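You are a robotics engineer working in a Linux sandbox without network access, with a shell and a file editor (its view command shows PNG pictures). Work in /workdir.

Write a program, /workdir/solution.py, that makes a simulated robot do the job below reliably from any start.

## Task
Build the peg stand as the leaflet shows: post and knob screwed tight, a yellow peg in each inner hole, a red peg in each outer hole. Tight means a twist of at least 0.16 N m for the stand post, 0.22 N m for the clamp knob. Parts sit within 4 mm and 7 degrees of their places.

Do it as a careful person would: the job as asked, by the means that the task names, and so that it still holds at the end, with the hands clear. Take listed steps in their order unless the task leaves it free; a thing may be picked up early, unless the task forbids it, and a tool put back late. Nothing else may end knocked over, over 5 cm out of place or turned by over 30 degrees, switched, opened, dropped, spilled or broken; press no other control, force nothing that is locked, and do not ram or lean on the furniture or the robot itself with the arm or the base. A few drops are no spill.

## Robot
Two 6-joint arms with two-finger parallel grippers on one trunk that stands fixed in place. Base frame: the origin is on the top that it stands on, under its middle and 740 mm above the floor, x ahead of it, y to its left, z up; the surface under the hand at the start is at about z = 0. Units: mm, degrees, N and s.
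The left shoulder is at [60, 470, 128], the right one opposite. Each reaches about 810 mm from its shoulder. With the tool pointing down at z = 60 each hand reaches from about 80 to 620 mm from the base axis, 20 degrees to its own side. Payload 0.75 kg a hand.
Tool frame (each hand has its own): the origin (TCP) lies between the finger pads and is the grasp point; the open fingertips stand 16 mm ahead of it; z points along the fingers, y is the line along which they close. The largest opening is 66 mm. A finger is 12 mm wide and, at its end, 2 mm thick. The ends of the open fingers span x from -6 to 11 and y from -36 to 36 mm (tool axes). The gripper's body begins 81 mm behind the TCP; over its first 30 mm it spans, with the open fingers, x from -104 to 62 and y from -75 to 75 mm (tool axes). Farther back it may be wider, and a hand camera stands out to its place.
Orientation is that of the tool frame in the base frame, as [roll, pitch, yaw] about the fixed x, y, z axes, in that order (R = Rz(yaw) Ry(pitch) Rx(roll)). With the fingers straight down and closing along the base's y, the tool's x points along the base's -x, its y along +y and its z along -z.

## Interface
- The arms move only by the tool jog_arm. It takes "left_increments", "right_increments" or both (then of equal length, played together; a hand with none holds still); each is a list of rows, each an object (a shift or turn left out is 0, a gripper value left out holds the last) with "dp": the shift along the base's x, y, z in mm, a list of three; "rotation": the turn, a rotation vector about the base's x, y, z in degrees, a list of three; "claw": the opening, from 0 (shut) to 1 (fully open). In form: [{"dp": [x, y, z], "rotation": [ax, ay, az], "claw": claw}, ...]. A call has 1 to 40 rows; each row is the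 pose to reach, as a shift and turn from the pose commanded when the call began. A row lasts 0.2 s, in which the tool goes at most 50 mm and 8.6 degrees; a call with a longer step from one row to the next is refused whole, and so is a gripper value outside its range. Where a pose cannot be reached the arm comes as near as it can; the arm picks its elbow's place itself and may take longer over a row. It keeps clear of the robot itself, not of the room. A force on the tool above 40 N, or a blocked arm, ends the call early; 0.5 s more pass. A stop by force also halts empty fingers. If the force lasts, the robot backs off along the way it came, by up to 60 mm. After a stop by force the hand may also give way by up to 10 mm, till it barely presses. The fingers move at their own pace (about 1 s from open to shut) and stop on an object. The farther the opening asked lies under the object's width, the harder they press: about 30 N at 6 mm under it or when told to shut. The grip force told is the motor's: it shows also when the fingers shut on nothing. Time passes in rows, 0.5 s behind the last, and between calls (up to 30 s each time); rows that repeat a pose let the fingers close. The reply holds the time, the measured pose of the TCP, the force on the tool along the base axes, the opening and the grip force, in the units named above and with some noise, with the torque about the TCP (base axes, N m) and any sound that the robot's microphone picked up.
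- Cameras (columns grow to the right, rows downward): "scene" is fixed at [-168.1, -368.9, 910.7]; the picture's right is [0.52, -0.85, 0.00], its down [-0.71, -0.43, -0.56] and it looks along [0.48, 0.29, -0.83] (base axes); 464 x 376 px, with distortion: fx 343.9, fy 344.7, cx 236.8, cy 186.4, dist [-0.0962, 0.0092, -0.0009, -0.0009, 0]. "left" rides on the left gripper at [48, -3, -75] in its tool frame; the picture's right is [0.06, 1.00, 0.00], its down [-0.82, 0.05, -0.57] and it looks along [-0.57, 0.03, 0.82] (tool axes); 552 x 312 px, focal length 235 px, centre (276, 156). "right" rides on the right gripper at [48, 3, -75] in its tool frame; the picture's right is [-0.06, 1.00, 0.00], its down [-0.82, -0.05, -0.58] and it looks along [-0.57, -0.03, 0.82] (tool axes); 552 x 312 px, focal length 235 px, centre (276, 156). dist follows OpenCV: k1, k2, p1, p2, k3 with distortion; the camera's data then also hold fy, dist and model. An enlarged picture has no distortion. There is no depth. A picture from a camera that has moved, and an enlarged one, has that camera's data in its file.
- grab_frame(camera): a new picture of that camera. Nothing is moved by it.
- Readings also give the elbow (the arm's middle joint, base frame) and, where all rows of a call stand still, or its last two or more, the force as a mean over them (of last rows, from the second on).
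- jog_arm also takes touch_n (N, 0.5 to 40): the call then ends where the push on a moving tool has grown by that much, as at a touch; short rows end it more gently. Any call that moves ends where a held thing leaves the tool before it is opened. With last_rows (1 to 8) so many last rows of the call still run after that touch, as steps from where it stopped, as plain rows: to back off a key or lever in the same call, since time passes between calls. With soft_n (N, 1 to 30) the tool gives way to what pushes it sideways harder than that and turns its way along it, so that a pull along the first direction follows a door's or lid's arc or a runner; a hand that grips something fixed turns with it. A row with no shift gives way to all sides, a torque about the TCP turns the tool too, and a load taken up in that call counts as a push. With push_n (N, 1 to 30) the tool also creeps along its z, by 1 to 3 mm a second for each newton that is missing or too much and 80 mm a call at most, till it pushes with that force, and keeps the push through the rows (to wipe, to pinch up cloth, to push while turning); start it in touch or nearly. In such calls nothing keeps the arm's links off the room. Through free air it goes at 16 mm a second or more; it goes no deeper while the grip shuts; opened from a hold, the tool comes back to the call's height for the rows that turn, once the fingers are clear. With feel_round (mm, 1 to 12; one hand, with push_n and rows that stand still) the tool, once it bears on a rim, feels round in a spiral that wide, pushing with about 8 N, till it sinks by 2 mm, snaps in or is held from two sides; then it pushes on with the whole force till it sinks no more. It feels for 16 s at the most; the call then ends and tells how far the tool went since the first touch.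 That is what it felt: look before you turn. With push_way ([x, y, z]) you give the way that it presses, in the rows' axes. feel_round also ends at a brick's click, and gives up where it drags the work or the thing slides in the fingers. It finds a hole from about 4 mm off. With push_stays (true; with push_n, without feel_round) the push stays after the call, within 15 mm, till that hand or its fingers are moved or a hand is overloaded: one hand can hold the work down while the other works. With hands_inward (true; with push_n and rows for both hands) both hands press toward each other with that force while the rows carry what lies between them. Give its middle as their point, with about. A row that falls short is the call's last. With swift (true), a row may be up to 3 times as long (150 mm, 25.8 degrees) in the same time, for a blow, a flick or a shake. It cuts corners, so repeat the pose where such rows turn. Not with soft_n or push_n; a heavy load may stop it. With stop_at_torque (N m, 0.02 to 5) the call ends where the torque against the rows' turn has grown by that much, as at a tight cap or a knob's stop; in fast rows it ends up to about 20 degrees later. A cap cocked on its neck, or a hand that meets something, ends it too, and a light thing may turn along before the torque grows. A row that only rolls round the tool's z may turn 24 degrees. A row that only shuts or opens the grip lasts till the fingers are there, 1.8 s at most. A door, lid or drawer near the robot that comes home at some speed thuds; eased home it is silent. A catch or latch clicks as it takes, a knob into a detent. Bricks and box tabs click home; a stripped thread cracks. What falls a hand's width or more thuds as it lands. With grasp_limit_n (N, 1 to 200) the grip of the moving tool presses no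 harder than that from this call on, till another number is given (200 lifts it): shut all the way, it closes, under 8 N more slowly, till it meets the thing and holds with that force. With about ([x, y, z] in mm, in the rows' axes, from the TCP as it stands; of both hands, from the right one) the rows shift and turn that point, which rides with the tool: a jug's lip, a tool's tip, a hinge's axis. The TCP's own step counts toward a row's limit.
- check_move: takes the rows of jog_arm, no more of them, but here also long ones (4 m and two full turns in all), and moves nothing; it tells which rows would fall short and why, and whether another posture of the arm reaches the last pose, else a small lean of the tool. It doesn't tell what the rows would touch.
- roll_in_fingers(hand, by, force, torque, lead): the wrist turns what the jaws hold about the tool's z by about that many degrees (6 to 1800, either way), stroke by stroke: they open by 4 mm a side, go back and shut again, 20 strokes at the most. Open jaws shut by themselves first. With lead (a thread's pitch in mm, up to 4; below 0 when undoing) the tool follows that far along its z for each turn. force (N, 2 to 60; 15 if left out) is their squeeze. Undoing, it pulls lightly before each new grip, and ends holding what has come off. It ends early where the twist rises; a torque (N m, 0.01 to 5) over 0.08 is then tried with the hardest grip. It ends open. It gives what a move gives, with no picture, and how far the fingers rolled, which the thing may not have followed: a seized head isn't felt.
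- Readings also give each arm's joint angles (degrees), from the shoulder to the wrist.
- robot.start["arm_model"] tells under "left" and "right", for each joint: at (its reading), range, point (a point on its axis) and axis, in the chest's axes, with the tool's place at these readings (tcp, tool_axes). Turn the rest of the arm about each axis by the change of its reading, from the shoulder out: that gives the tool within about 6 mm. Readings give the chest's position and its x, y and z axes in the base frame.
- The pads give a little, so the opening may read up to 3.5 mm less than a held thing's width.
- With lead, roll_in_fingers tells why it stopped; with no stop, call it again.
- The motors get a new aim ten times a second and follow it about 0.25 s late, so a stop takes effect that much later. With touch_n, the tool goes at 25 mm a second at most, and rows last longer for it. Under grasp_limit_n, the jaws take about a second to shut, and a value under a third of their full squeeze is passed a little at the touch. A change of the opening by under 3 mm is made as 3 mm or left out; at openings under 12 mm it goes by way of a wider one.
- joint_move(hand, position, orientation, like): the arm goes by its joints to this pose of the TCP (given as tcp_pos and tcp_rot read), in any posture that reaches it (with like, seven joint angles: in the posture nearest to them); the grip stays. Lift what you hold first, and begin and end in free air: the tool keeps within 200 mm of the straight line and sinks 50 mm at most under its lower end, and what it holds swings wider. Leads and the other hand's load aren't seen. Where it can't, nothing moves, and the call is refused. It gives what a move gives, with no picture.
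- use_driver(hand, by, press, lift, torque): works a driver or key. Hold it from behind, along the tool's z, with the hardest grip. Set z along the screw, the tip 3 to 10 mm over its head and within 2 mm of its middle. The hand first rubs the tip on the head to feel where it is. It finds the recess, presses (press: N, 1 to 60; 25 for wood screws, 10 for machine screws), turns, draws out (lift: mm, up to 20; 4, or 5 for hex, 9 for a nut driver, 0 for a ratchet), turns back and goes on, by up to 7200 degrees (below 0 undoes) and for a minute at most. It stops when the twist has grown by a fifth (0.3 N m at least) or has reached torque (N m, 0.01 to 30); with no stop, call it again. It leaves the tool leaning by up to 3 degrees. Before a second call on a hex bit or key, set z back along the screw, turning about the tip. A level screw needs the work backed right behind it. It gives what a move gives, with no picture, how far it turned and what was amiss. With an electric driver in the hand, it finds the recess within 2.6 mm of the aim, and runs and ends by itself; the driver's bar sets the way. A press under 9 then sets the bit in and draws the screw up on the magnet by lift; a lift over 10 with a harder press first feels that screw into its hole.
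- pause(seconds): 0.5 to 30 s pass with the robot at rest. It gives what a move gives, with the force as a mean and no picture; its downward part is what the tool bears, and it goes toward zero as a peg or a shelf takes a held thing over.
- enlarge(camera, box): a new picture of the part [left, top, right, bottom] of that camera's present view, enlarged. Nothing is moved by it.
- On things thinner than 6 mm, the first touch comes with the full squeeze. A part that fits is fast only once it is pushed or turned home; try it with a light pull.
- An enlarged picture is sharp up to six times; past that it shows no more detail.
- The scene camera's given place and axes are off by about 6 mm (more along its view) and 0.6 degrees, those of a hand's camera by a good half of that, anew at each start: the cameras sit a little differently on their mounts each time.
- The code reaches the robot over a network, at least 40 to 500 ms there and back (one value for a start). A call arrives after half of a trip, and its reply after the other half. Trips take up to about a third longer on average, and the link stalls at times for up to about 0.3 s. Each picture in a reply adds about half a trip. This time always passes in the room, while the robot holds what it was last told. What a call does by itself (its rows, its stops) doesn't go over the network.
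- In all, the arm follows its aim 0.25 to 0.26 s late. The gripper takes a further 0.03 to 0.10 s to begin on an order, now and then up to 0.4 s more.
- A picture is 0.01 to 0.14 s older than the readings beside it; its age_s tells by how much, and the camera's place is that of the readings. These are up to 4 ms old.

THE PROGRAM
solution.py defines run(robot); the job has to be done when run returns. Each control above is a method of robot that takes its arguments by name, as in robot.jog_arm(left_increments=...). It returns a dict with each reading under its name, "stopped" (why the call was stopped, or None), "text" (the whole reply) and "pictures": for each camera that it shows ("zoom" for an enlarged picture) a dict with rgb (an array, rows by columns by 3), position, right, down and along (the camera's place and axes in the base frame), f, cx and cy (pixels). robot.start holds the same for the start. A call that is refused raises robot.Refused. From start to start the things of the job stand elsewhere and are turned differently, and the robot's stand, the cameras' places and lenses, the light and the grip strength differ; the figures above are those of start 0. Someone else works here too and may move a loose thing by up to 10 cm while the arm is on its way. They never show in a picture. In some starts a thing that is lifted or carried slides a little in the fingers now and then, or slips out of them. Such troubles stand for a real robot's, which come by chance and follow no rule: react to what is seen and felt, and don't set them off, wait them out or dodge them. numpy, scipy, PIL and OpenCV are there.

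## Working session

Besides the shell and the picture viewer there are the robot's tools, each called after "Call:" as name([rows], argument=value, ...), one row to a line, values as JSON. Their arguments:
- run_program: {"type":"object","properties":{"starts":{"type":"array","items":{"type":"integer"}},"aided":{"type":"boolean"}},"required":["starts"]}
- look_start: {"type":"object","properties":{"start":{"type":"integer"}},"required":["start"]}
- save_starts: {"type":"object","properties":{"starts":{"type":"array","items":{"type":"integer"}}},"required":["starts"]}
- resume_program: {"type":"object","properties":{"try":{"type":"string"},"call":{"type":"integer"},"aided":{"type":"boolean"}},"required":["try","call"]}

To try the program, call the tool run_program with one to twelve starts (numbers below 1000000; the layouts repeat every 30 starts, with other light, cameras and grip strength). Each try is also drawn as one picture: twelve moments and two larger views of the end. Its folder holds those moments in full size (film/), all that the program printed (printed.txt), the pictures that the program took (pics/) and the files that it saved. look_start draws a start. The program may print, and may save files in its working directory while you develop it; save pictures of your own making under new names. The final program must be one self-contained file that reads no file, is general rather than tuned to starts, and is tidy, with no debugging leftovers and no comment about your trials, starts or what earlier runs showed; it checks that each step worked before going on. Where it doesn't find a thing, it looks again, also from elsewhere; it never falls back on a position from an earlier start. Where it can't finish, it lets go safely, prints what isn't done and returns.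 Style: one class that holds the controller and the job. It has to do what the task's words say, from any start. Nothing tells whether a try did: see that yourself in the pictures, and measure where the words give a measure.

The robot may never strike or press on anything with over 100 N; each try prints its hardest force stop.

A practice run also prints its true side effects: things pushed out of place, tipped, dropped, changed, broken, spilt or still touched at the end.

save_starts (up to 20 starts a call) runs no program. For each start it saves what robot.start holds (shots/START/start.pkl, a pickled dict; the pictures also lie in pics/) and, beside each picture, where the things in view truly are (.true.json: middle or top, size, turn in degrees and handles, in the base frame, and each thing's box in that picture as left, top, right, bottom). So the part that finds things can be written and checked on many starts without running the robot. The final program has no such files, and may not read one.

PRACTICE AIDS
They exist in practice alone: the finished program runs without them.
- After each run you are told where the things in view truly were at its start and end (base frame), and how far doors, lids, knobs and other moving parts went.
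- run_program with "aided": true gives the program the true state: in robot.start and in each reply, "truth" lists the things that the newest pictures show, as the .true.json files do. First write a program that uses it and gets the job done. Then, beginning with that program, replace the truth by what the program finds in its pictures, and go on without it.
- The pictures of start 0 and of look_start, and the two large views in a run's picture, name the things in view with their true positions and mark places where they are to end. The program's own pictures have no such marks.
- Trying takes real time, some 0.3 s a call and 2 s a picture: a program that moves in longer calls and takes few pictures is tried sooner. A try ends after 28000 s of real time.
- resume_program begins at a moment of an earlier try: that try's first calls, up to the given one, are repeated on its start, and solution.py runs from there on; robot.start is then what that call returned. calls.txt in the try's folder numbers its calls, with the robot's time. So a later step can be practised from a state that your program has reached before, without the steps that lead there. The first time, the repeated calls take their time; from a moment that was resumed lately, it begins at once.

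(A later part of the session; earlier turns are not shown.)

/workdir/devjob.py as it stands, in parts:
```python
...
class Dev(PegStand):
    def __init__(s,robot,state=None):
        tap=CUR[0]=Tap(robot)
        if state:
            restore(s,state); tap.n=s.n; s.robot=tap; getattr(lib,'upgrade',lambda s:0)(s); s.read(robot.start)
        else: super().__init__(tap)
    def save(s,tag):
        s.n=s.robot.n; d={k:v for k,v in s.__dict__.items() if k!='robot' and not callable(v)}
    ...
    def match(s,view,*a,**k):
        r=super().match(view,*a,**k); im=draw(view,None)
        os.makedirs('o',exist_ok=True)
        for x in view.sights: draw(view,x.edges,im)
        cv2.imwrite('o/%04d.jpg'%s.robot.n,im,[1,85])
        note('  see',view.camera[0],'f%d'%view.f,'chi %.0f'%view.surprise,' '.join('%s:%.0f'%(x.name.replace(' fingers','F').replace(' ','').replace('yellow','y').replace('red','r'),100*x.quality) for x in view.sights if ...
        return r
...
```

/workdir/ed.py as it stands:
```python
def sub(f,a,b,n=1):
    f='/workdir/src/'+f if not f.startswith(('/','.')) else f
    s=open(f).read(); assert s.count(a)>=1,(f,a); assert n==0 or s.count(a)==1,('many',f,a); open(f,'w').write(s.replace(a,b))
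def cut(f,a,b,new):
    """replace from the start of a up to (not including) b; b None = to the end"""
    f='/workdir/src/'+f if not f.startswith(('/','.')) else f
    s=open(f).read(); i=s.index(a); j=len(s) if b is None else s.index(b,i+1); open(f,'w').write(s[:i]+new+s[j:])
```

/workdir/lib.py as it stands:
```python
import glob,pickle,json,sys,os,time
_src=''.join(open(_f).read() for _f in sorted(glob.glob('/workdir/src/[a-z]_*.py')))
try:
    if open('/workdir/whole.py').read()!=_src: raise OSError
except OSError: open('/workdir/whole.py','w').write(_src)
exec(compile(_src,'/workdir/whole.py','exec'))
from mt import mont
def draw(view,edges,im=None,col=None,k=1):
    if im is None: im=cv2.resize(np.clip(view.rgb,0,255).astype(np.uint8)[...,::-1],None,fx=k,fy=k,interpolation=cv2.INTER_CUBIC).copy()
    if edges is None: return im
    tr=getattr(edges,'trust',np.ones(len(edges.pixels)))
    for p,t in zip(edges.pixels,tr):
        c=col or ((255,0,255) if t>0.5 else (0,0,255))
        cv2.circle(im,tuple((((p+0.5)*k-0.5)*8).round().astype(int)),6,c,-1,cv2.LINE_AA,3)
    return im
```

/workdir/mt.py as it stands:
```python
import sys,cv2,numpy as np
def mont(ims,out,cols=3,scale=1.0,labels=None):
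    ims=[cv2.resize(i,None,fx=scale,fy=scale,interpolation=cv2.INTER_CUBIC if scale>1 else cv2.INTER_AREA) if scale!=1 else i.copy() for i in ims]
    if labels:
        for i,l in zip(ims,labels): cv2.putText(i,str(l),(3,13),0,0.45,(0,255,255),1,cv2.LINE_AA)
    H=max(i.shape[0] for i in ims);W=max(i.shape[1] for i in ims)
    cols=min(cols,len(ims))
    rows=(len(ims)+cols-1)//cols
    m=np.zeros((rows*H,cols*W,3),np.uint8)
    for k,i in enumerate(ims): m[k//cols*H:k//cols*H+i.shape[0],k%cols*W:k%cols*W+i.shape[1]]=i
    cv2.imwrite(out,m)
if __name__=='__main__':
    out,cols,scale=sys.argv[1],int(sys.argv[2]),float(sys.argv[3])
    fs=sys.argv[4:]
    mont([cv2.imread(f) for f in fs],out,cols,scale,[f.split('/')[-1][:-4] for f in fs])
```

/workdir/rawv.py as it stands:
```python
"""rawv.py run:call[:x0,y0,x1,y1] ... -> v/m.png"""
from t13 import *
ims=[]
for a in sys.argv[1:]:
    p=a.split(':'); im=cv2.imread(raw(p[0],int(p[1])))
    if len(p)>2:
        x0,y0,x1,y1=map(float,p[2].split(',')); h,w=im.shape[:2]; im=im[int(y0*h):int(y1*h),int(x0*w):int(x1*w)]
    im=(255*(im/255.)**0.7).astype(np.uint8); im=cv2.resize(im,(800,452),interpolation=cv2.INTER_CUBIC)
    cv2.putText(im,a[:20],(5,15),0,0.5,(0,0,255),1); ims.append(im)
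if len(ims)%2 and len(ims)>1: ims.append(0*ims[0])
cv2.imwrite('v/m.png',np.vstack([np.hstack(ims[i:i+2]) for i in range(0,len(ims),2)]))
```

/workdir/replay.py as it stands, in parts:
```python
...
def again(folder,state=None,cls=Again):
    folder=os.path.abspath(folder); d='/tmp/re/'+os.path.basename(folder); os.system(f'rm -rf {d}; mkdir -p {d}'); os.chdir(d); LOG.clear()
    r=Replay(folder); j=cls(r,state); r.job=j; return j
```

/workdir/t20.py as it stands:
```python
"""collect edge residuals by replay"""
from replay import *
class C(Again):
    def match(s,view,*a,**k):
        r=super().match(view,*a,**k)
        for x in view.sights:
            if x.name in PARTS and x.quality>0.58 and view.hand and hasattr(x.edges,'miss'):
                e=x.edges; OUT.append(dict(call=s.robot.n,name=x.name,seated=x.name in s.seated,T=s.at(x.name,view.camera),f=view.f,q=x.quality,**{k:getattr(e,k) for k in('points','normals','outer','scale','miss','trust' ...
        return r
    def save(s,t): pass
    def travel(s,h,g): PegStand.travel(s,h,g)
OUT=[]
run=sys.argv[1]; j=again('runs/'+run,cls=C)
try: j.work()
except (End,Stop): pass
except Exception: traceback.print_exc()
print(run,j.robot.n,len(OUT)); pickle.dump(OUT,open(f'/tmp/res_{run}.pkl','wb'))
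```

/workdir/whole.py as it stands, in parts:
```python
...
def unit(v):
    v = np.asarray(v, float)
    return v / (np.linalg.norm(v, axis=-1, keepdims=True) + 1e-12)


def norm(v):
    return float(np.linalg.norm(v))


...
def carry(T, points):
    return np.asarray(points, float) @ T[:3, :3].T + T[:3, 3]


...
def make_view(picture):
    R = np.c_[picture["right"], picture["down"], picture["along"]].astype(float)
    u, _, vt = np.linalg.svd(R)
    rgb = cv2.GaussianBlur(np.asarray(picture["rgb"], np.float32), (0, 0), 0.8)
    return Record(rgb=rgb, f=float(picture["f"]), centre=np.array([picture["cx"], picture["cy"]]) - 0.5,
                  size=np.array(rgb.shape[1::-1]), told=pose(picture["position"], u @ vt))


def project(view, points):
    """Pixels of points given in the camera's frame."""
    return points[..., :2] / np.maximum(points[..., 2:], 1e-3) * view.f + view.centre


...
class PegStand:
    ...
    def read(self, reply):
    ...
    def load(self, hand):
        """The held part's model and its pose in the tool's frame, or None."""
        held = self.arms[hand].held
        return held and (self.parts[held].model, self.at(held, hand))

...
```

View /workdir/runs/035_start61/film.png

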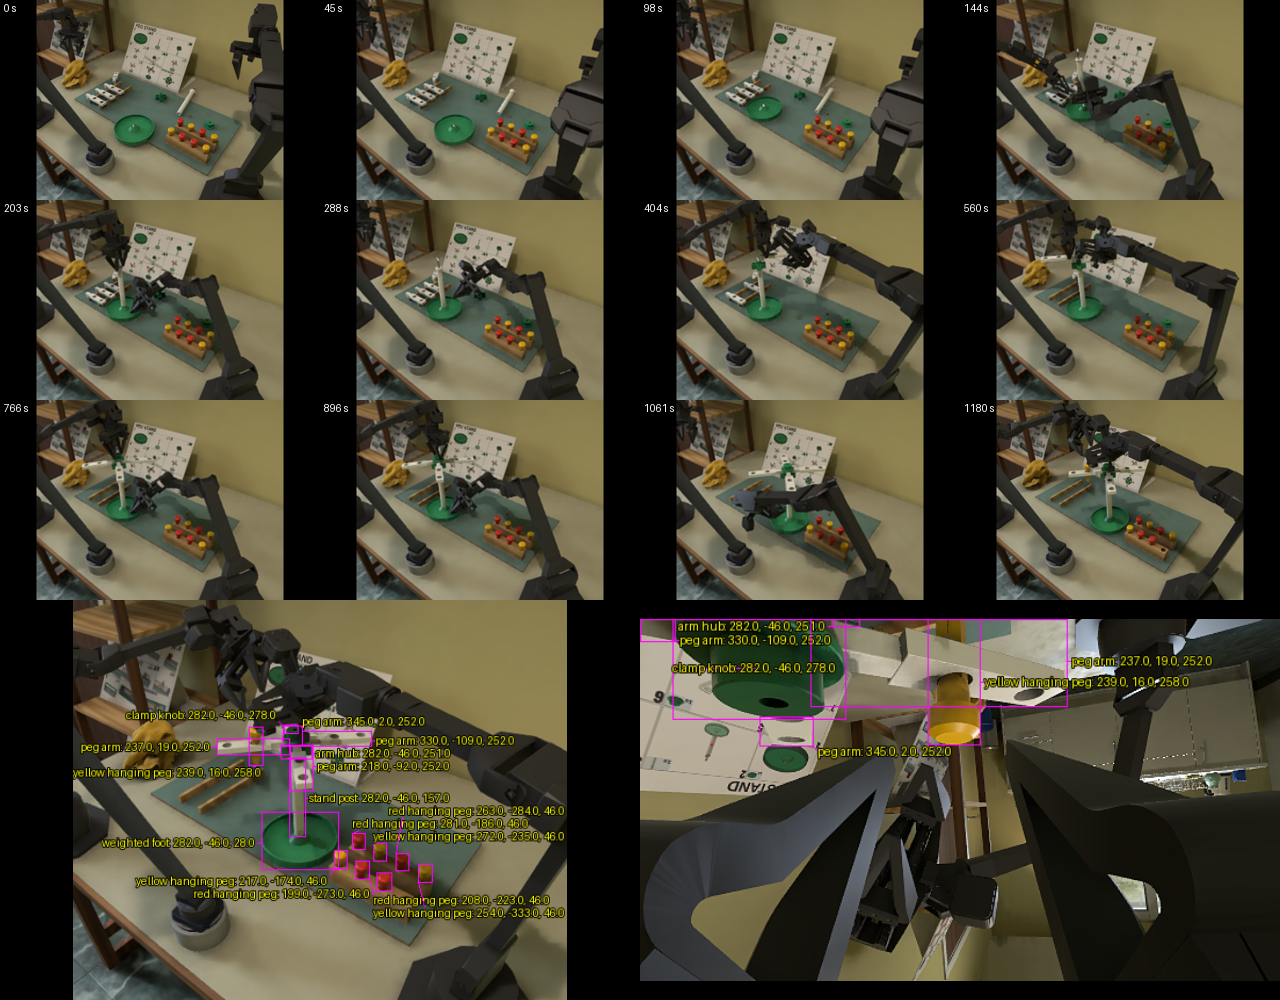

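```bash
cd /workdir && ./lg 035_start61 452 520 150 | grep -v -E "travel|see " ; ./lg 035_start61 399 452 150 | grep -E "roll l 1|true" | awk '{printf "%s %s %s %s %s %s| ", $3,$5,$6,$7,$9,$11}'
```

```text
[452 901s] knob true [295. 100. 279.] tilt 0 yaw -48 err [-0.2 0.7 0.1] dtilt 1.0
[453 903s] glide l [0.4 1.9 1.7] err [-0.5 1.4 4.] [-0.2 -0.1 0.2] F [4.8 -8.5 4.3] 
[454 904s] glide l [0.5 -1.4 -4.] err [0.1 0.5 -0.8] [0.1 0.1 -0.2] F [1.5 -1.7 3.5] 
[455 906s] glide l [-0.1 -0.5 0.8] err [-1. 0.2 2.3] [-0.1 -0.1 0.] F [-4.7 9.4 -6.6] 
[456 908s] jaws l 0 -> 29.9 9.6
[457 913s] <jog_arm> stopped in row 12 (left hand): the torque grew by the amount asked; the commanded pose is now the measured one stopped in row 12 
[457 913s] roll l -21 twist 0.08 F [0.6 -1. 0.8] open 30.2
[458 914s] glide r [0. 0. -2.] err [0.9 0.4 2.2] [0.2 -0.4 0.2] F [2.6 2.9 10.1] push
[459 915s] jaws l 0 -> 29.6 31.5
[460 917s] roll l -16 twist 0.35 F [0.2 -0.1 -0.3] open 29.6
[461 918s] jaws l 45.8 -> 45.5 0.1
[462 920s] glide l [0. 0. 25.] err [-1.5 0.6 8.1] [-1.2 -0.3 0.2] F [-6.2 9.4 -9.4] 
[463 922s] glide r [0. 0. 20.] err [3.1 3. 12.8] [1.1 -0.9 -0.2] F [1. 0.9 -4.4] 
[464 923s] glide r [22.5 -17.9 20.] err [0.8 1.1 0.4] [0.4 0.4 -0.2] F [0.2 0.5 -4.7] 
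[466 929s] jaws r 66 -> 66.0 0.0
[470 938s] knob true [295. 99. 278.] tilt 0 yaw 179 err [-1.2 3.5 -0.2] dtilt 0.6
[470 938s] post true [295. 99. 157.] tilt 0 yaw -140 err [-0.3 2.9 0.5] dtilt 0.1 | tip [-0.1 0.9 -0.4] lean [-0.5 -0.4] sd [0.8 0.9 0.5]
[470 938s] STEP slide_stand ('right', 480)
[473 949s] jaws l 66 -> 65.5 0.0
[480 966s] foot true [295. 99. 28.] tilt 0 yaw -122 err [-3.2 2.7 -0.1] dtilt 0.1
[481 968s] jaws l 44 -> 43.7 0.1
[482 970s] glide l [25.3 5. -20.7] err [0. 1.2 0.1] [-0.2 0.4 0.4] F [-0.7 -0.7 2.5] 
[483 970s] foot true [295. 99. 28.] tilt 0 yaw -122 err [-2.9 2.4 -0.] dtilt 0.1
[484 973s] glide l [17.2 0.7 -10.5] err [-0.9 0.4 -1.3] [0. -0.3 -0.3] F [-0.3 -0.7 2.8] 
[485 974s] jaws l 0 -> 20.5 33.2
[486 980s] glide l [-15.9 -144.4 2.] err [12. 8. -3.7] [0.8 0.6 2.2] F [-1.2 22.4 -2.8] push
[487 981s] glide l [-12. -8. 3.7] err [10.5 5.7 -3.9] [0.7 0.4 1.5] F [5.9 -5.9 -7.1] push
[488 982s] glide l [-10.5 -5.7 3.9] err [10.5 5.6 -3.9] [0.7 0.3 1.5] F [6.4 -8.8 -5.5] push
[489 984s] glide l [-10.5 -5.6 3.9] err [10.2 5.4 -3.9] [0.6 0. 1.4] F [6.6 -10.3 -6.5] push
[490 985s] glide l [0. 0. 0.] err [0.1 0.1 -0.3] [-0. 0.1 -0.1] F [-0.3 6.5 -1.] 
[491 987s] jaws l 66 -> 65.8 0.0
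[492 989s] glide l [-46. -7.8 29.1] err [0.9 -1.2 0.2] [-0.1 -0.1 -0.2] F [0.7 1.2 -4.] 
[494 989s] foot true [288. -38. 28.] tilt 0 yaw -123 err [-1.6 1. -0.2] dtilt 0.1
[494 989s] STEP fit_part ('yellow',)
[494 989s] PICK yellow 4 right cost 0.1 w 25 T [-5.4 0. 71.5] tilt 50
[495 1006s] glide l [-33.6 -5.6 21.] err [-1.6 -0.4 -1.7] [0.1 0.2 0.1] F [1.1 13.9 -0.6] 
[496 1006s] STEP slide_stand ('right', 480)
[500 1020s] jaws r 66 -> 66.0 0.0
[506 1042s] foot true [288. -38. 28.] tilt 0 yaw -123 err [3.5 3.1 -0.1] dtilt 0.0
[507 1044s] jaws r 44 -> 43.9 0.1
[508 1046s] glide r [26.5 -12. -21.] err [-0.8 -0.4 1.3] [0.4 -0.1 -0.2] F [1.7 9.8 -2.1] 
[509 1046s] foot true [288. -38. 28.] tilt 0 yaw -123 err [3.5 2.9 -0.1] dtilt 0.0
[510 1049s] glide r [14.3 -6.3 -13.5] err [-0.3 -0.1 -0.4] [0. 0.1 -0.] F [0.5 1.9 3.2] 
[511 1050s] jaws r 0 -> 20.5 32.9
[512 1052s] glide r [-8.7 -10.3 2.] err [2.6 2.4 -1.6] [0.3 0. 0.5] F [7. 17.1 -7.2] push
[513 1053s] glide r [0. 0. 0.] err [-0.2 -0.1 -0.] [0. 0. -0.] F [0.3 -6.9 -1.9] 
[514 1055s] jaws r 66 -> 66.0 0.1
[515 1057s] glide r [-40.4 15.5 34.] err [-0.6 0.1 -0.6] [-0.4 0.3 0.3] F [1. 1. -4.7] 
[517 1057s] foot true [282. -46. 28.] tilt 0 yaw -122 err [2.6 4.1 -0.1] dtilt 0.1
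[517 1057s] STEP fit_part ('yellow',)
[517 1057s] PICK yellow 4 right cost 0.1 w 25 T [-5.4 0. 71.5] tilt 50
[518 1061s] jaws r 41.0 -> 41.1 0.1
roll 150 twist 0.05 [-5.7 -6.8]| knob [295. 99. 285.] 0 -102| roll 150 twist -0.00 [0.3 1.6]| knob [295. 99. 284.] 0 -41| roll 150 twist 0.03 [-1.3 0.2]| knob [295. 99. 283.] 0 19| roll 150 twist 0.03 [0.3 -0.4]| knob [295. 99. 282.] 0 82| roll 150 twist 0.02 [1.2 1.8]| knob [295. 99. 281.] 0 143| roll 150 twist 0.01 [4. 9.8]| knob [295. 99. 280.] 0 -118| roll 150 twist 0.05 [-3.3 -7.2]| knob [295. 100. 279.] 0 -48| 
```

```bash
cd /workdir && ./lg 035_start61 521 590 170 | grep -v -E "jaws" | sed -E 's/mat \[.*//; s/ sd \[.*//; s/arm . true.*\| //' | awk '/glide/&&!/push/{g++; next} {if(g) printf "(%d glides)\n",g; g=0; print}' | cut -c1-130
```

```text
[523 1078s] travel r pick [102.2 -9.2 137.8 -36.4 87.6 137.4] calls 5 miss 5.6 cpu 3.7
[524 1078s] see r f568 chi 25 y1:78 y4:73 r2:78 r4:63 
[524 1078s] yellow 4 true [190. -322. 46.] tilt 0 yaw -100 err [6.5 1.3 1.3] dtilt 1.7
(1 glides)
[526 1080s] see r f439 chi 4 y1:72 y4:72 r4:68 
[526 1080s] yellow 4 true [190. -322. 46.] tilt 0 yaw -100 err [7.4 0.6 1.2] dtilt 1.6
(2 glides)
[530 1087s] see r f370 chi 5 y1:73 y4:66 r2:77 
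[530 1087s] yellow 4 true [189. -321. 107.] tilt 0 yaw -101 err [7.7 -0.8 2.2] dtilt 1.7
[530 1087s] picked, slip [1.9 0.7 -0.5] [1. -0.1 -14.9]
[530 1087s] INSERT yellow 4 right arm 3 0 cost 0.0
[533 1098s] travel r insert [70.9 1.8 75.5 -2.8 51.5 1.9] calls 3 miss 7.6 cpu 0.2
[534 1098s] see r f366 chi 9 y4:68 arm2:74 
[534 1098s] yellow 4 true [238. 16. 330.] tilt 2 yaw -8 err [2.4 1.3 1.] dtilt -1.1
[536 1104s] travel l watch [-77.4 -22.2 111.6 23.4 36. -89.2] calls 1 miss 9.5 cpu 0.0
[537 1104s] see l f455 chi 45 foot:86 hub:85 knob:80 y4:59 arm2:84 arm3:84 arm4:83 post:81 
[537 1104s] yellow 4 true [238. 16. 330.] tilt 2 yaw -8 err [2. 0.4 -0.] dtilt -0.2
[537 1104s] tip [-0.1 -2. 76.4] lean [-3.1 1.3]
(1 glides)
[539 1106s] see r f531 chi 10 y4:62 arm3:64 
[540 1106s] see l f467 chi 4 foot:85 hub:86 knob:78 y4:47 arm1:77 arm2:83 arm3:83 arm4:80 post:81 
[540 1106s] yellow 4 true [236. 18. 316.] tilt 1 yaw -8 err [2.2 0.1 0.1] dtilt 1.0
[540 1106s] tip [0.7 -0.8 62.1] lean [-0.1 -0.3]
(8 glides)
[549 1121s] glide r [0.3 -0.3 -11.5] err [-0.6 -0.3 1.6] [0.1 0.2 0.3] F [2.1 8.6 4.7] push
[550 1121s] see l f466 chi 13 foot:87 hub:85 knob:81 y4:65 arm2:83 arm3:84 arm4:76 post:81 
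[550 1121s] yellow 4 true [235. 17. 299.] tilt 1 yaw -8 err [1.5 -0.1 0.1] dtilt -0.2
[550 1121s] tip [2.3 1.4 45.5] lean [-1.5 -0.4]
[551 1123s] glide r [0.1 -0.1 -4.2] err [0.3 -0.6 0.9] [-0.2 -0.2 -0.1] F [2.8 8.9 4.4] push
[552 1123s] see l f466 chi 11 foot:86 hub:85 knob:81 y4:65 arm2:82 arm3:84 arm4:77 post:79 
[552 1123s] yellow 4 true [235. 16. 295.] tilt 1 yaw -8 err [1.9 0.6 0.7] dtilt -0.7
[552 1123s] tip [2.3 1.4 42.2] lean [-2.1 -0.5]
[553 1126s] glide r [1.2 -1.1 -39.2] err [-0.3 -1.6 10.4] [1.3 -0.5 0.4] F [2. 6.4 5.5] push
[554 1126s] see l f464 chi 8 foot:87 hub:85 y4:66 arm2:83 arm3:84 arm4:75 post:80 
[554 1126s] yellow 4 true [237. 15. 266.] tilt 1 yaw -7 err [1.2 0.4 0.5] dtilt -0.3
[554 1126s] tip [2.3 0.2 13.7] lean [-3.5 0.2]
[555 1129s] glide r [0.5 -0.5 -12.7] err [-0.8 0. 6.] [0.5 0. -0.1] F [1.3 5.5 6.1] push
[556 1129s] see l f464 chi 7 foot:87 y4:77 arm2:83 arm3:84 arm4:74 post:81 
[556 1129s] yellow 4 true [237. 15. 260.] tilt 1 yaw -7 err [0.7 -0.1 0.] dtilt -0.2
[556 1129s] tip [2.5 1.2 7.2] lean [-3.7 -0.7]
(1 glides)
[558 1133s] see r f364 chi 6 y4:66 arm2:85 arm3:19 
[558 1133s] yellow 4 true [236. 14. 318.] tilt 1 yaw -7 err [2.9 0.5 0.8] dtilt -0.4
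[559 1133s] see l f464 chi 12 foot:86 hub:86 knob:80 y4:59 arm2:83 arm3:83 arm4:79 post:82 
[559 1133s] yellow 4 true [236. 14. 318.] tilt 1 yaw -7 err [2.5 -0. 1.3] dtilt 0.1
[559 1133s] tip [2.2 -0.7 60.7] lean [2.8 0.5]
(1 glides)
[561 1136s] see r f542 chi 6 y4:69 arm3:73 
[562 1136s] see l f461 chi 5 foot:87 hub:87 knob:81 y4:55 arm2:83 arm3:84 arm4:80 post:82 
[562 1136s] yellow 4 true [236. 11. 319.] tilt 3 yaw -6 err [2.2 -0.6 0.8] dtilt -0.7
[562 1136s] tip [0.5 1.9 61.1] lean [0.8 0.3]
(8 glides)
[571 1150s] glide r [-0.3 0.5 -11.1] err [0.8 -0.9 -0.9] [-0.2 -0.2 -0.1] F [3.9 7.9 4.8] push
[572 1150s] see l f466 chi 8 foot:86 hub:86 knob:81 y4:56 arm2:83 arm3:82 arm4:79 post:82 
[572 1150s] yellow 4 true [238. 12. 301.] tilt 3 yaw -6 err [2.5 -0.9 0.4] dtilt -0.3
[572 1150s] tip [-0.5 0.1 42.8] lean [0.2 -0.3]
[573 1153s] glide r [-0.9 1.8 -39.7] err [-0.7 0.9 4.] [0.6 -0.5 0.2] F [1.2 1. 6.6] push
[574 1153s] see l f466 chi 10 foot:86 hub:87 y4:66 arm2:82 arm3:84 arm4:75 post:81 
[574 1153s] yellow 4 true [237. 15. 264.] tilt 3 yaw -6 err [2.6 0.4 0.5] dtilt 0.5
[574 1153s] tip [3.7 -0.3 11.8] lean [-6.3 0.3]
[575 1156s] glide r [0.4 -0.4 -10.8] err [1.3 0.7 2.7] [0.5 -0.4 -0.1] F [0.8 4.4 5.9] push
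[576 1156s] see l f463 chi 8 foot:87 y4:73 arm2:80 arm3:84 arm4:72 post:82 
[576 1156s] yellow 4 true [239. 16. 257.] tilt 4 yaw -6 err [2.9 0.2 0.2] dtilt 0.2
[576 1156s] tip [3.5 -1.2 4.4] lean [-6.7 0.9]
(1 glides)
[579 1160s] see l f461 chi 16 foot:86 hub:87 knob:84 y4:73 arm2:84 arm3:84 arm4:75 post:79 
[579 1160s] yellow 4 true [239. 16. 258.] tilt 5 yaw -6 err [2.5 -0.1 0.1] dtilt -0.2
[579 1160s] tip [3.8 -0.6 4.6] lean [-6.6 0.7]
[582 1170s] travel l watch [-58.5 -21.8 110.7 -26.8 35.5 90.2] calls 2 miss 3.1 cpu 0.1
[583 1170s] see l f468 chi 49 hub:83 knob:80 y2:78 y3:69 y4:71 r1:76 r2:74 arm1:87 arm2:88 arm3:88 arm4:83 post:80 
[583 1170s] yellow 4 true [239. 16. 258.] tilt 5 yaw -6 err [3.5 2.3 -0.1] dtilt 0.1
[583 1170s] tip [4.3 -1. 4.6] lean [-6.8 1.3]
[586 1177s] travel l watch [-37.6 20.9 59.9 -61.8 100.1 147.4] calls 2 miss 3.4 cpu 0.1
[587 1177s] see l f464 chi 2 knob:84 y4:12 arm3:82 arm4:84 
[588 1177s] see l f323 chi 51 knob:84 y4:69 arm3:82 arm4:83 
[588 1177s] yellow 4 true [239. 16. 258.] tilt 5 yaw -6 err [2.7 1.5 -1.1] dtilt 0.5
[588 1177s] tip [3.4 -1.8 3.2] lean [-5.4 3.5]
[588 1177s] TROUBLE the yellow 4 does not sit in its place ['fit_part', 'insert', 'insert', 'check_seat']
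[589 1177s] see s f481 chi 32 foot:75 hub:85 knob:79 y1:80 y2:81 y3:72 y4:81 r1:78 r2:82 r3:76 r4:77 arm1:72 arm3:85 arm4:79 post:
[589 1177s] STEP fit_part ('yellow',)
```

```bash
cd /workdir && head -3 runs/035_start61/calls.txt; grep -c enlarge runs/035_start61/calls.txt; ls runs/035_start61/pics/*_zoom.png | wc -l; cat > t13.py <<'EOF'
from lib import *
def raw(run,call):
    calls=[int(l.split()[0].strip('.:')) for l in open(f'runs/{run}/calls.txt') if 'enlarge' in l]
    fs=sorted(glob.glob(f'runs/{run}/pics/*_zoom.png'),key=lambda f:int(os.path.basename(f).split('_')[0]))
    return fs[calls.index(call)-len(calls)]
EOF
d=runs/035_start61/o; python mt.py v/m2.png 2 1.4 $d/0537.jpg $d/0539.jpg $d/0579.jpg $d/0583.jpg
```

```text
1 0.2 s enlarge
2 2.5 s jog_arm
3 3.9 s jog_arm
142
57
```

View /workdir/v/m2.png

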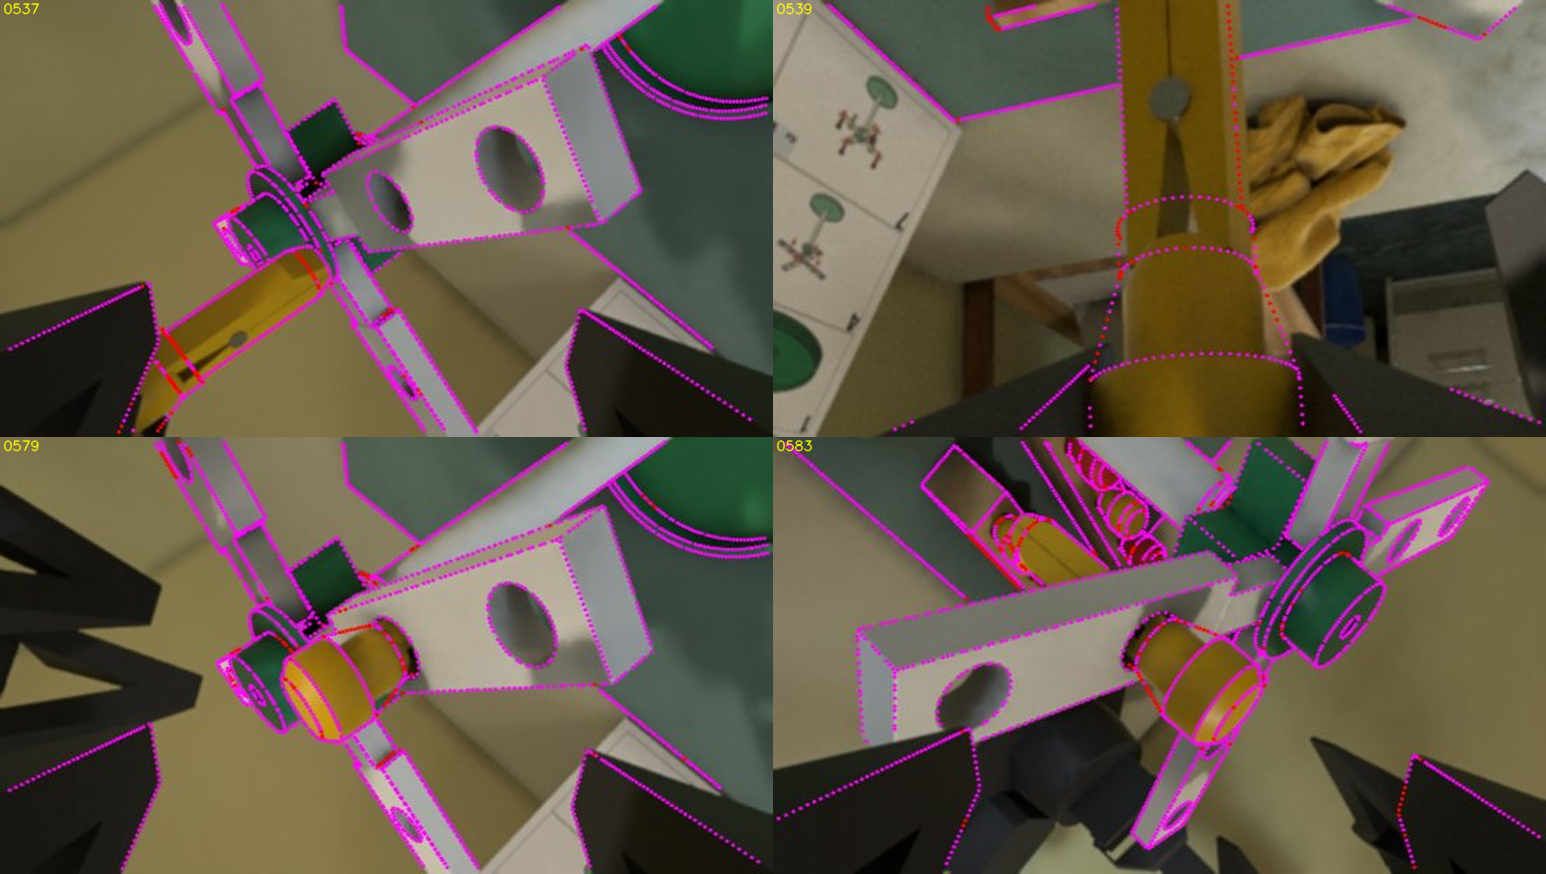

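```bash
cd /workdir && python rawv.py 035_start61:537:0,.45,.55,1 035_start61:534:.2,0,.85,.65 035_start61:539:.15,0,.95,1 035_start61:556:.25,.25,.75,.8 035_start61:583:.2,.1,.8,.75 035_start61:526
```

```text
(no output)
```

View /workdir/v/m.png

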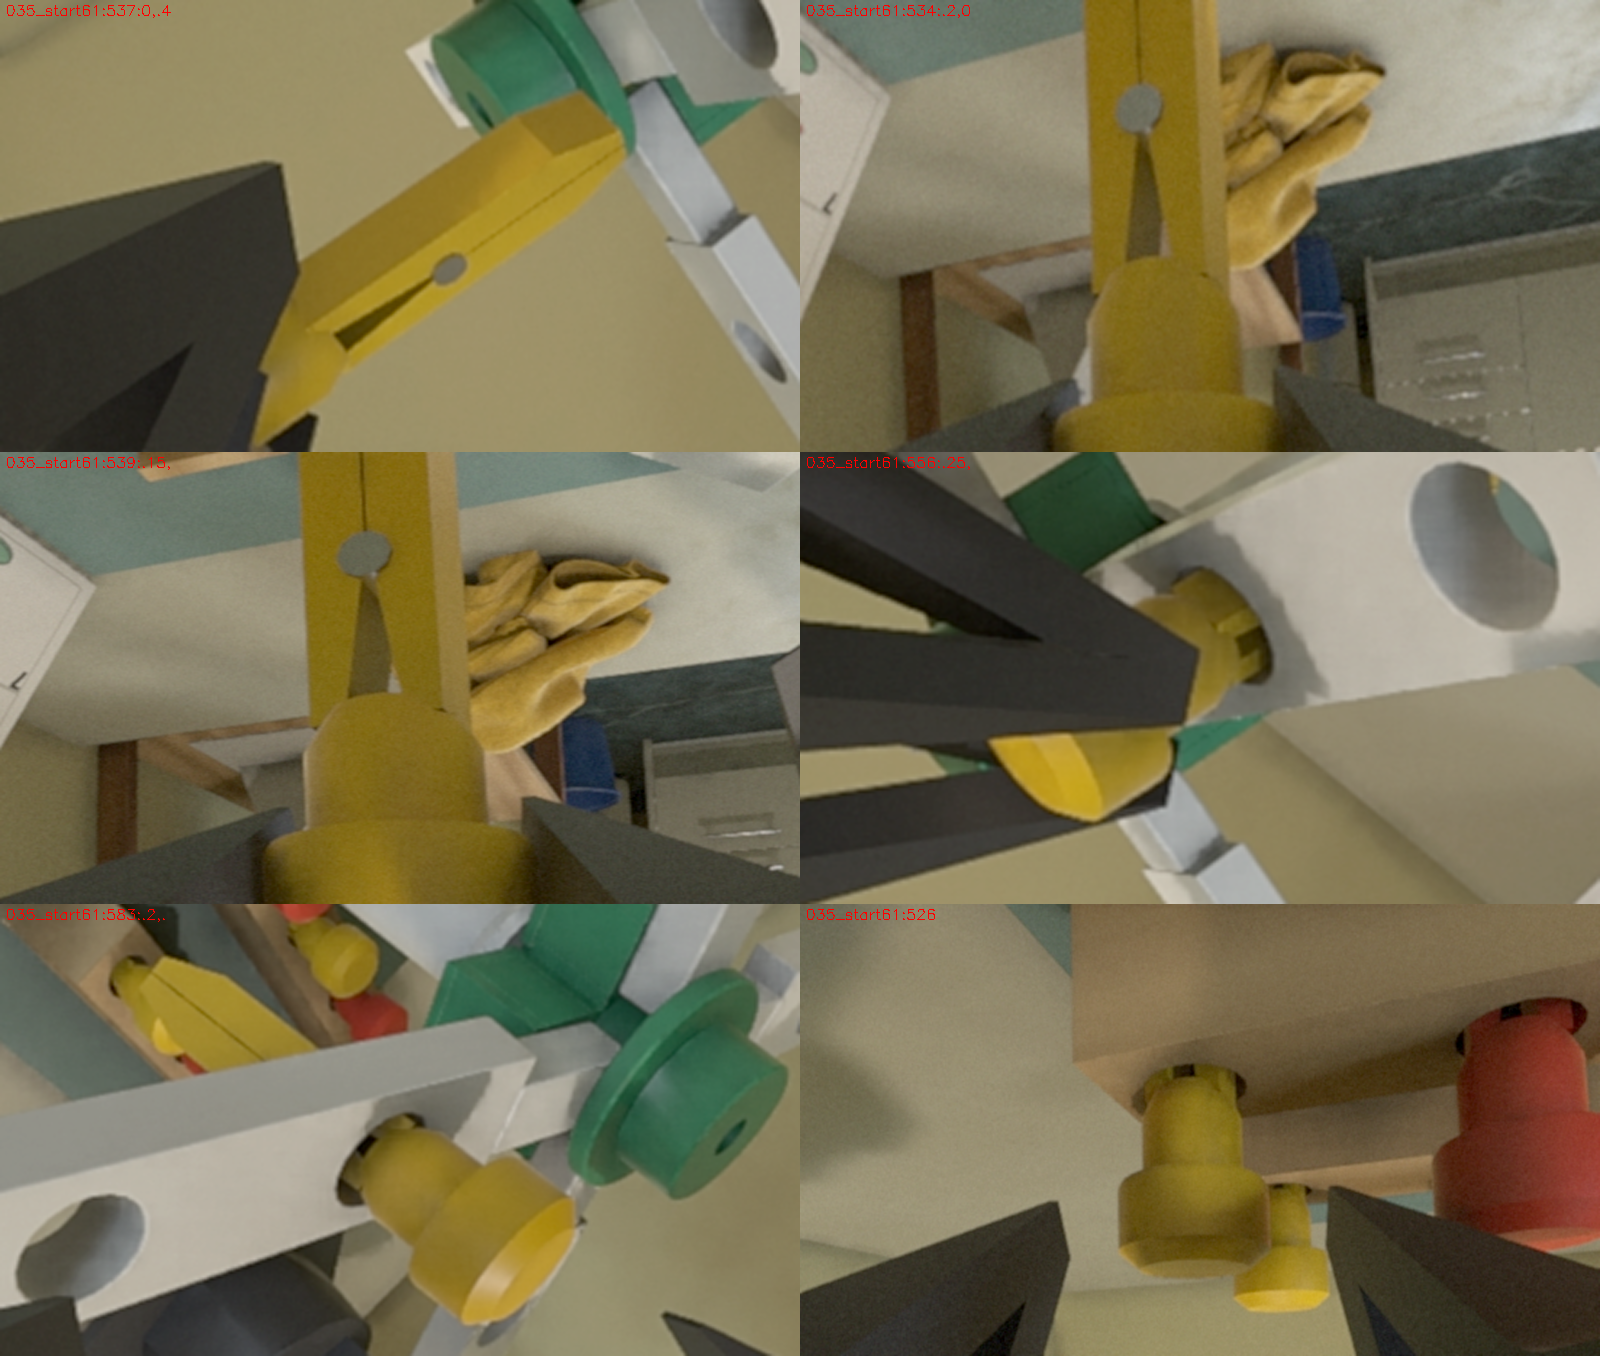

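```bash
cd /workdir && export OMP_NUM_THREADS=1 && sed -i "s/run=sys.argv\[1\]; j=again('runs\/'+run,cls=C)/run=sys.argv[1]; j=again('runs\/'+run,os.path.abspath(sys.argv[2]) if sys.argv[2:] else None,cls=C)\nif sys.argv[2:]: j.survey=lambda:0/; s/x.quality>0.58/x.quality>0.45/" t20.py && python t20.py 035_start61 runs/033_start61/ck_12.pkl | tail -1 && cat > t22.py <<'EOF'
from t13 import *
D=pickle.load(open('/tmp/res_035_start61.pkl','rb')); ims=[]
for c,n in ((526,'yellow 4'),(534,'yellow 4'),(537,'yellow 4'),(559,'yellow 4'),(579,'yellow 4'),(583,'yellow 4')):
    d=[d for d in D if d['call']==c and d['name']==n][0]; f=raw('035_start61',c); p=json.load(open(f[:-3]+'json')); p['rgb']=cv2.imread(f); v=make_view(p); v.rgb=p['rgb']
    eye=inverse(d['T'])[:3,3]; e=unit(eye*[1,1,0]); s=np.cross(Z,e); K=11; off=norm(eye[:2])
    u,z=np.meshgrid(np.arange(-14,14,1/K),np.arange(80,-4,-1/K)); a=np.arcsin(np.abs(u)/off)
    P=(u*np.cos(a))[...,None]*s+(np.abs(u)*np.sin(a))[...,None]*e+z[...,None]*Z
    im=cv2.remap(v.rgb,project(v,carry(d['T'],P.reshape(-1,3))).reshape(*u.shape,2).astype(np.float32),None,cv2.INTER_CUBIC); im=(255*(im/255.)**.7).astype(np.uint8)
    for zz in range(0,80,2):
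        for uu in range(-12,13,2): cv2.circle(im,(int((uu+14)*K),int((80-zz)*K)),1+(zz%10==0 and uu%8==0),(255,0,0),-1)
        if zz%10==0: cv2.putText(im,str(zz),(0,int((80-zz)*K)),0,.45,(0,0,255),1)
    cv2.putText(im,'%d el%.0f'%(c,math.atan2(eye[2]-50,off)/DEG),(90,15),0,.5,(0,0,255),1); ims.append(im)
cv2.imwrite('v/m.png',np.hstack(ims))
EOF
python t22.py
```

```text
035_start61 484 0Traceback (most recent call last):
  File "/workdir/t22.py", line 4, in <module>
    d=[d for d in D if d['call']==c and d['name']==n][0]; f=raw('035_start61',c); p=json.load(open(f[:-3]+'json')); p['rgb']=cv2.imread(f); v=make_view(p); v.rgb=p['rgb']
      ~~~~~~~~~~~~~~~~~~~~~~~~~~~~~~~~~~~~~~~~~~~~~~~^^^
IndexError: list index out of range
```

View /workdir/v/m.png

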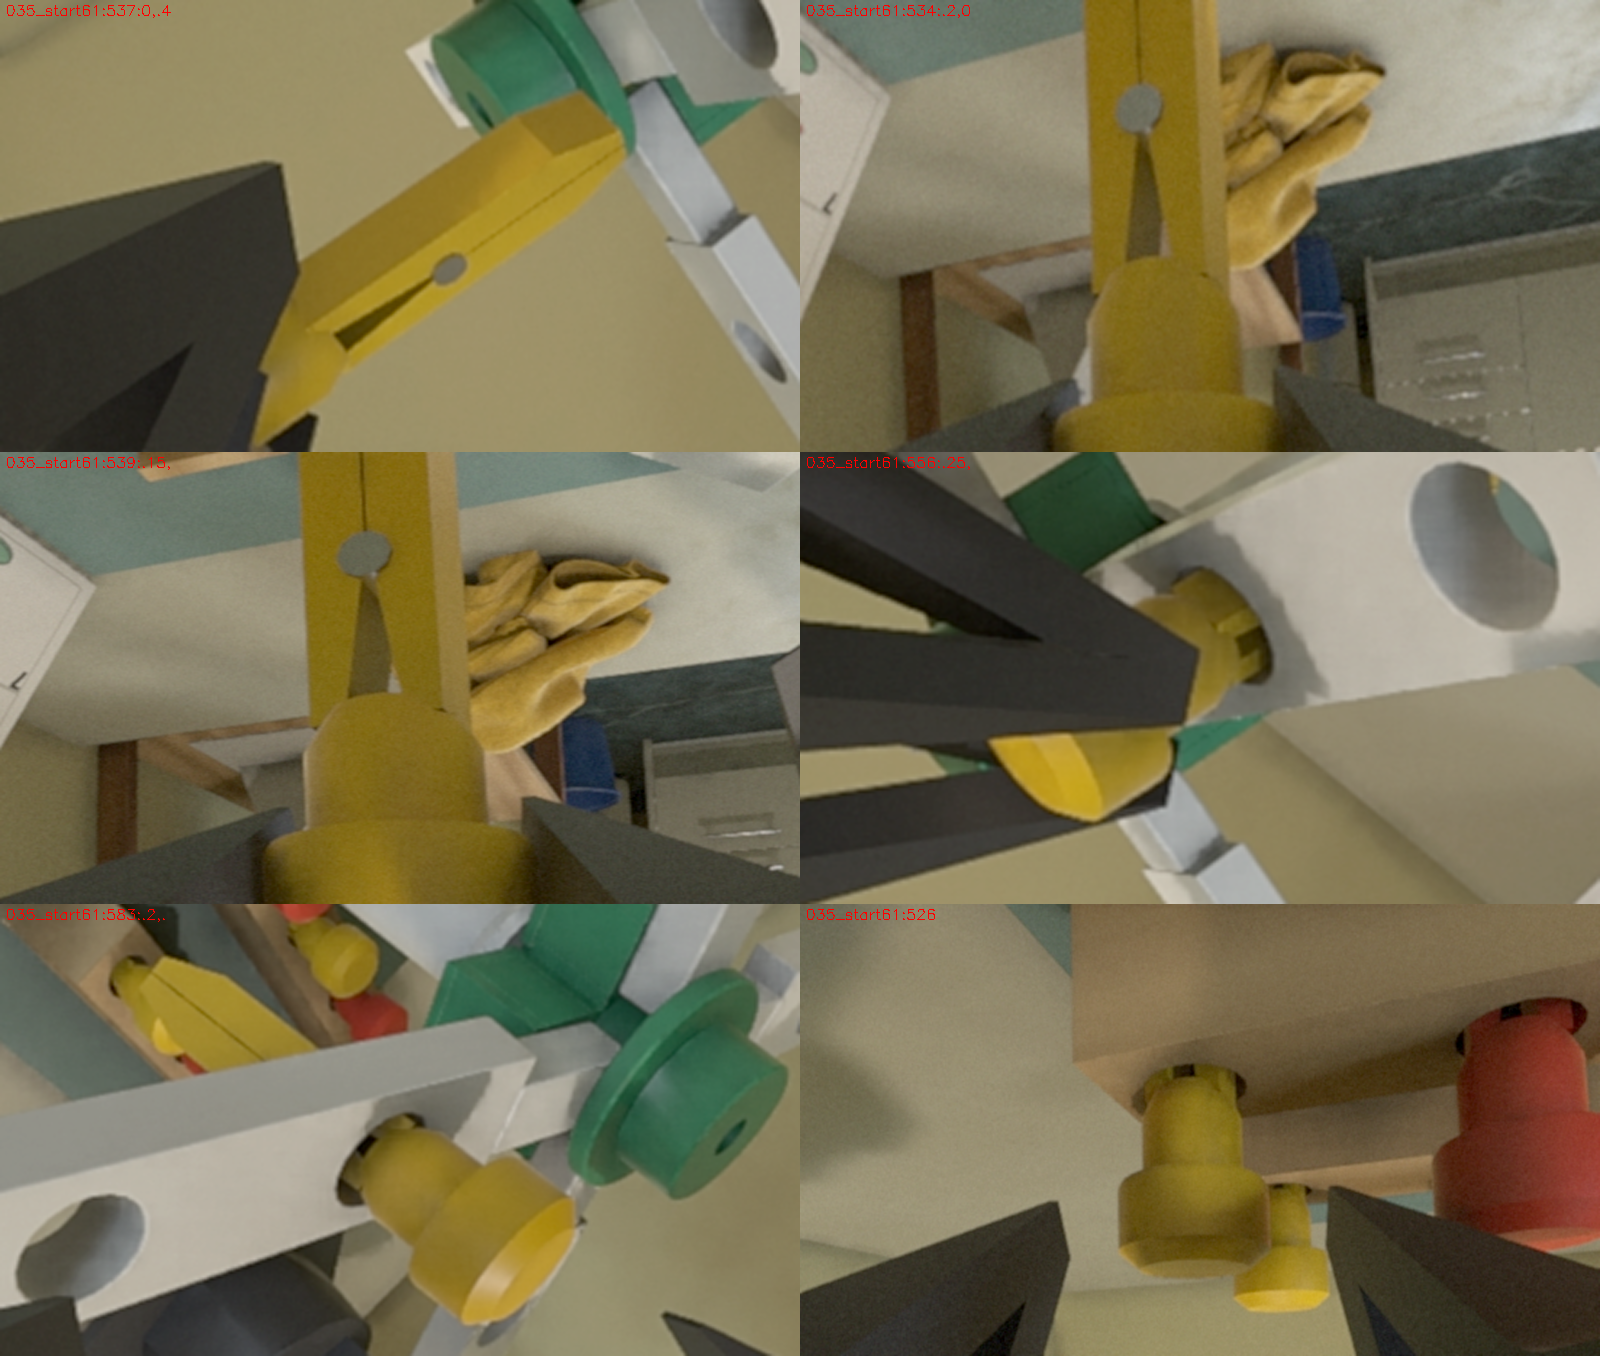

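```bash
cd /workdir && export OMP_NUM_THREADS=1 && cat > e1.py <<'EOF'
from ed import *
sub('./devjob.py',"s.read(robot.start)\n","hasattr(robot,'replay') or s.read(robot.start)\n")
sub('./replay.py',"r.job=j; return j","""r.job=j
    if state:
        r.n=j.n; later=[l for l in open(folder+'/calls.txt') if 'enlarge' in l and int(l.split()[0])>j.n]; r.pics=r.pics[len(r.pics)-len(later):]
    return j""")
sub('./devjob.py',"        os.makedirs('o',exist_ok=True)\n","""        os.makedirs('o',exist_ok=True)
        with open('sights.pkl','ab') as fh: pickle.dump((s.robot.n,{x.name:(s.at(x.name,view.camera),x.quality) for x in view.sights}),fh)
""")
EOF
python e1.py; grep checkpoint runs/035_start61/log.txt | tail -3;  python t20.py 035_start61 runs/035_start61/$(grep "checkpoint.*517" runs/035_start61/log.txt | awk '{print "ck_"$4".pkl"}') | tail -1 && python t22.py && echo ok
```

```text
[496 1006s] checkpoint 19 call 496
[517 1057s] checkpoint 20 call 517
[589 1177s] checkpoint 21 call 589
035_start61 590 137
ok
```

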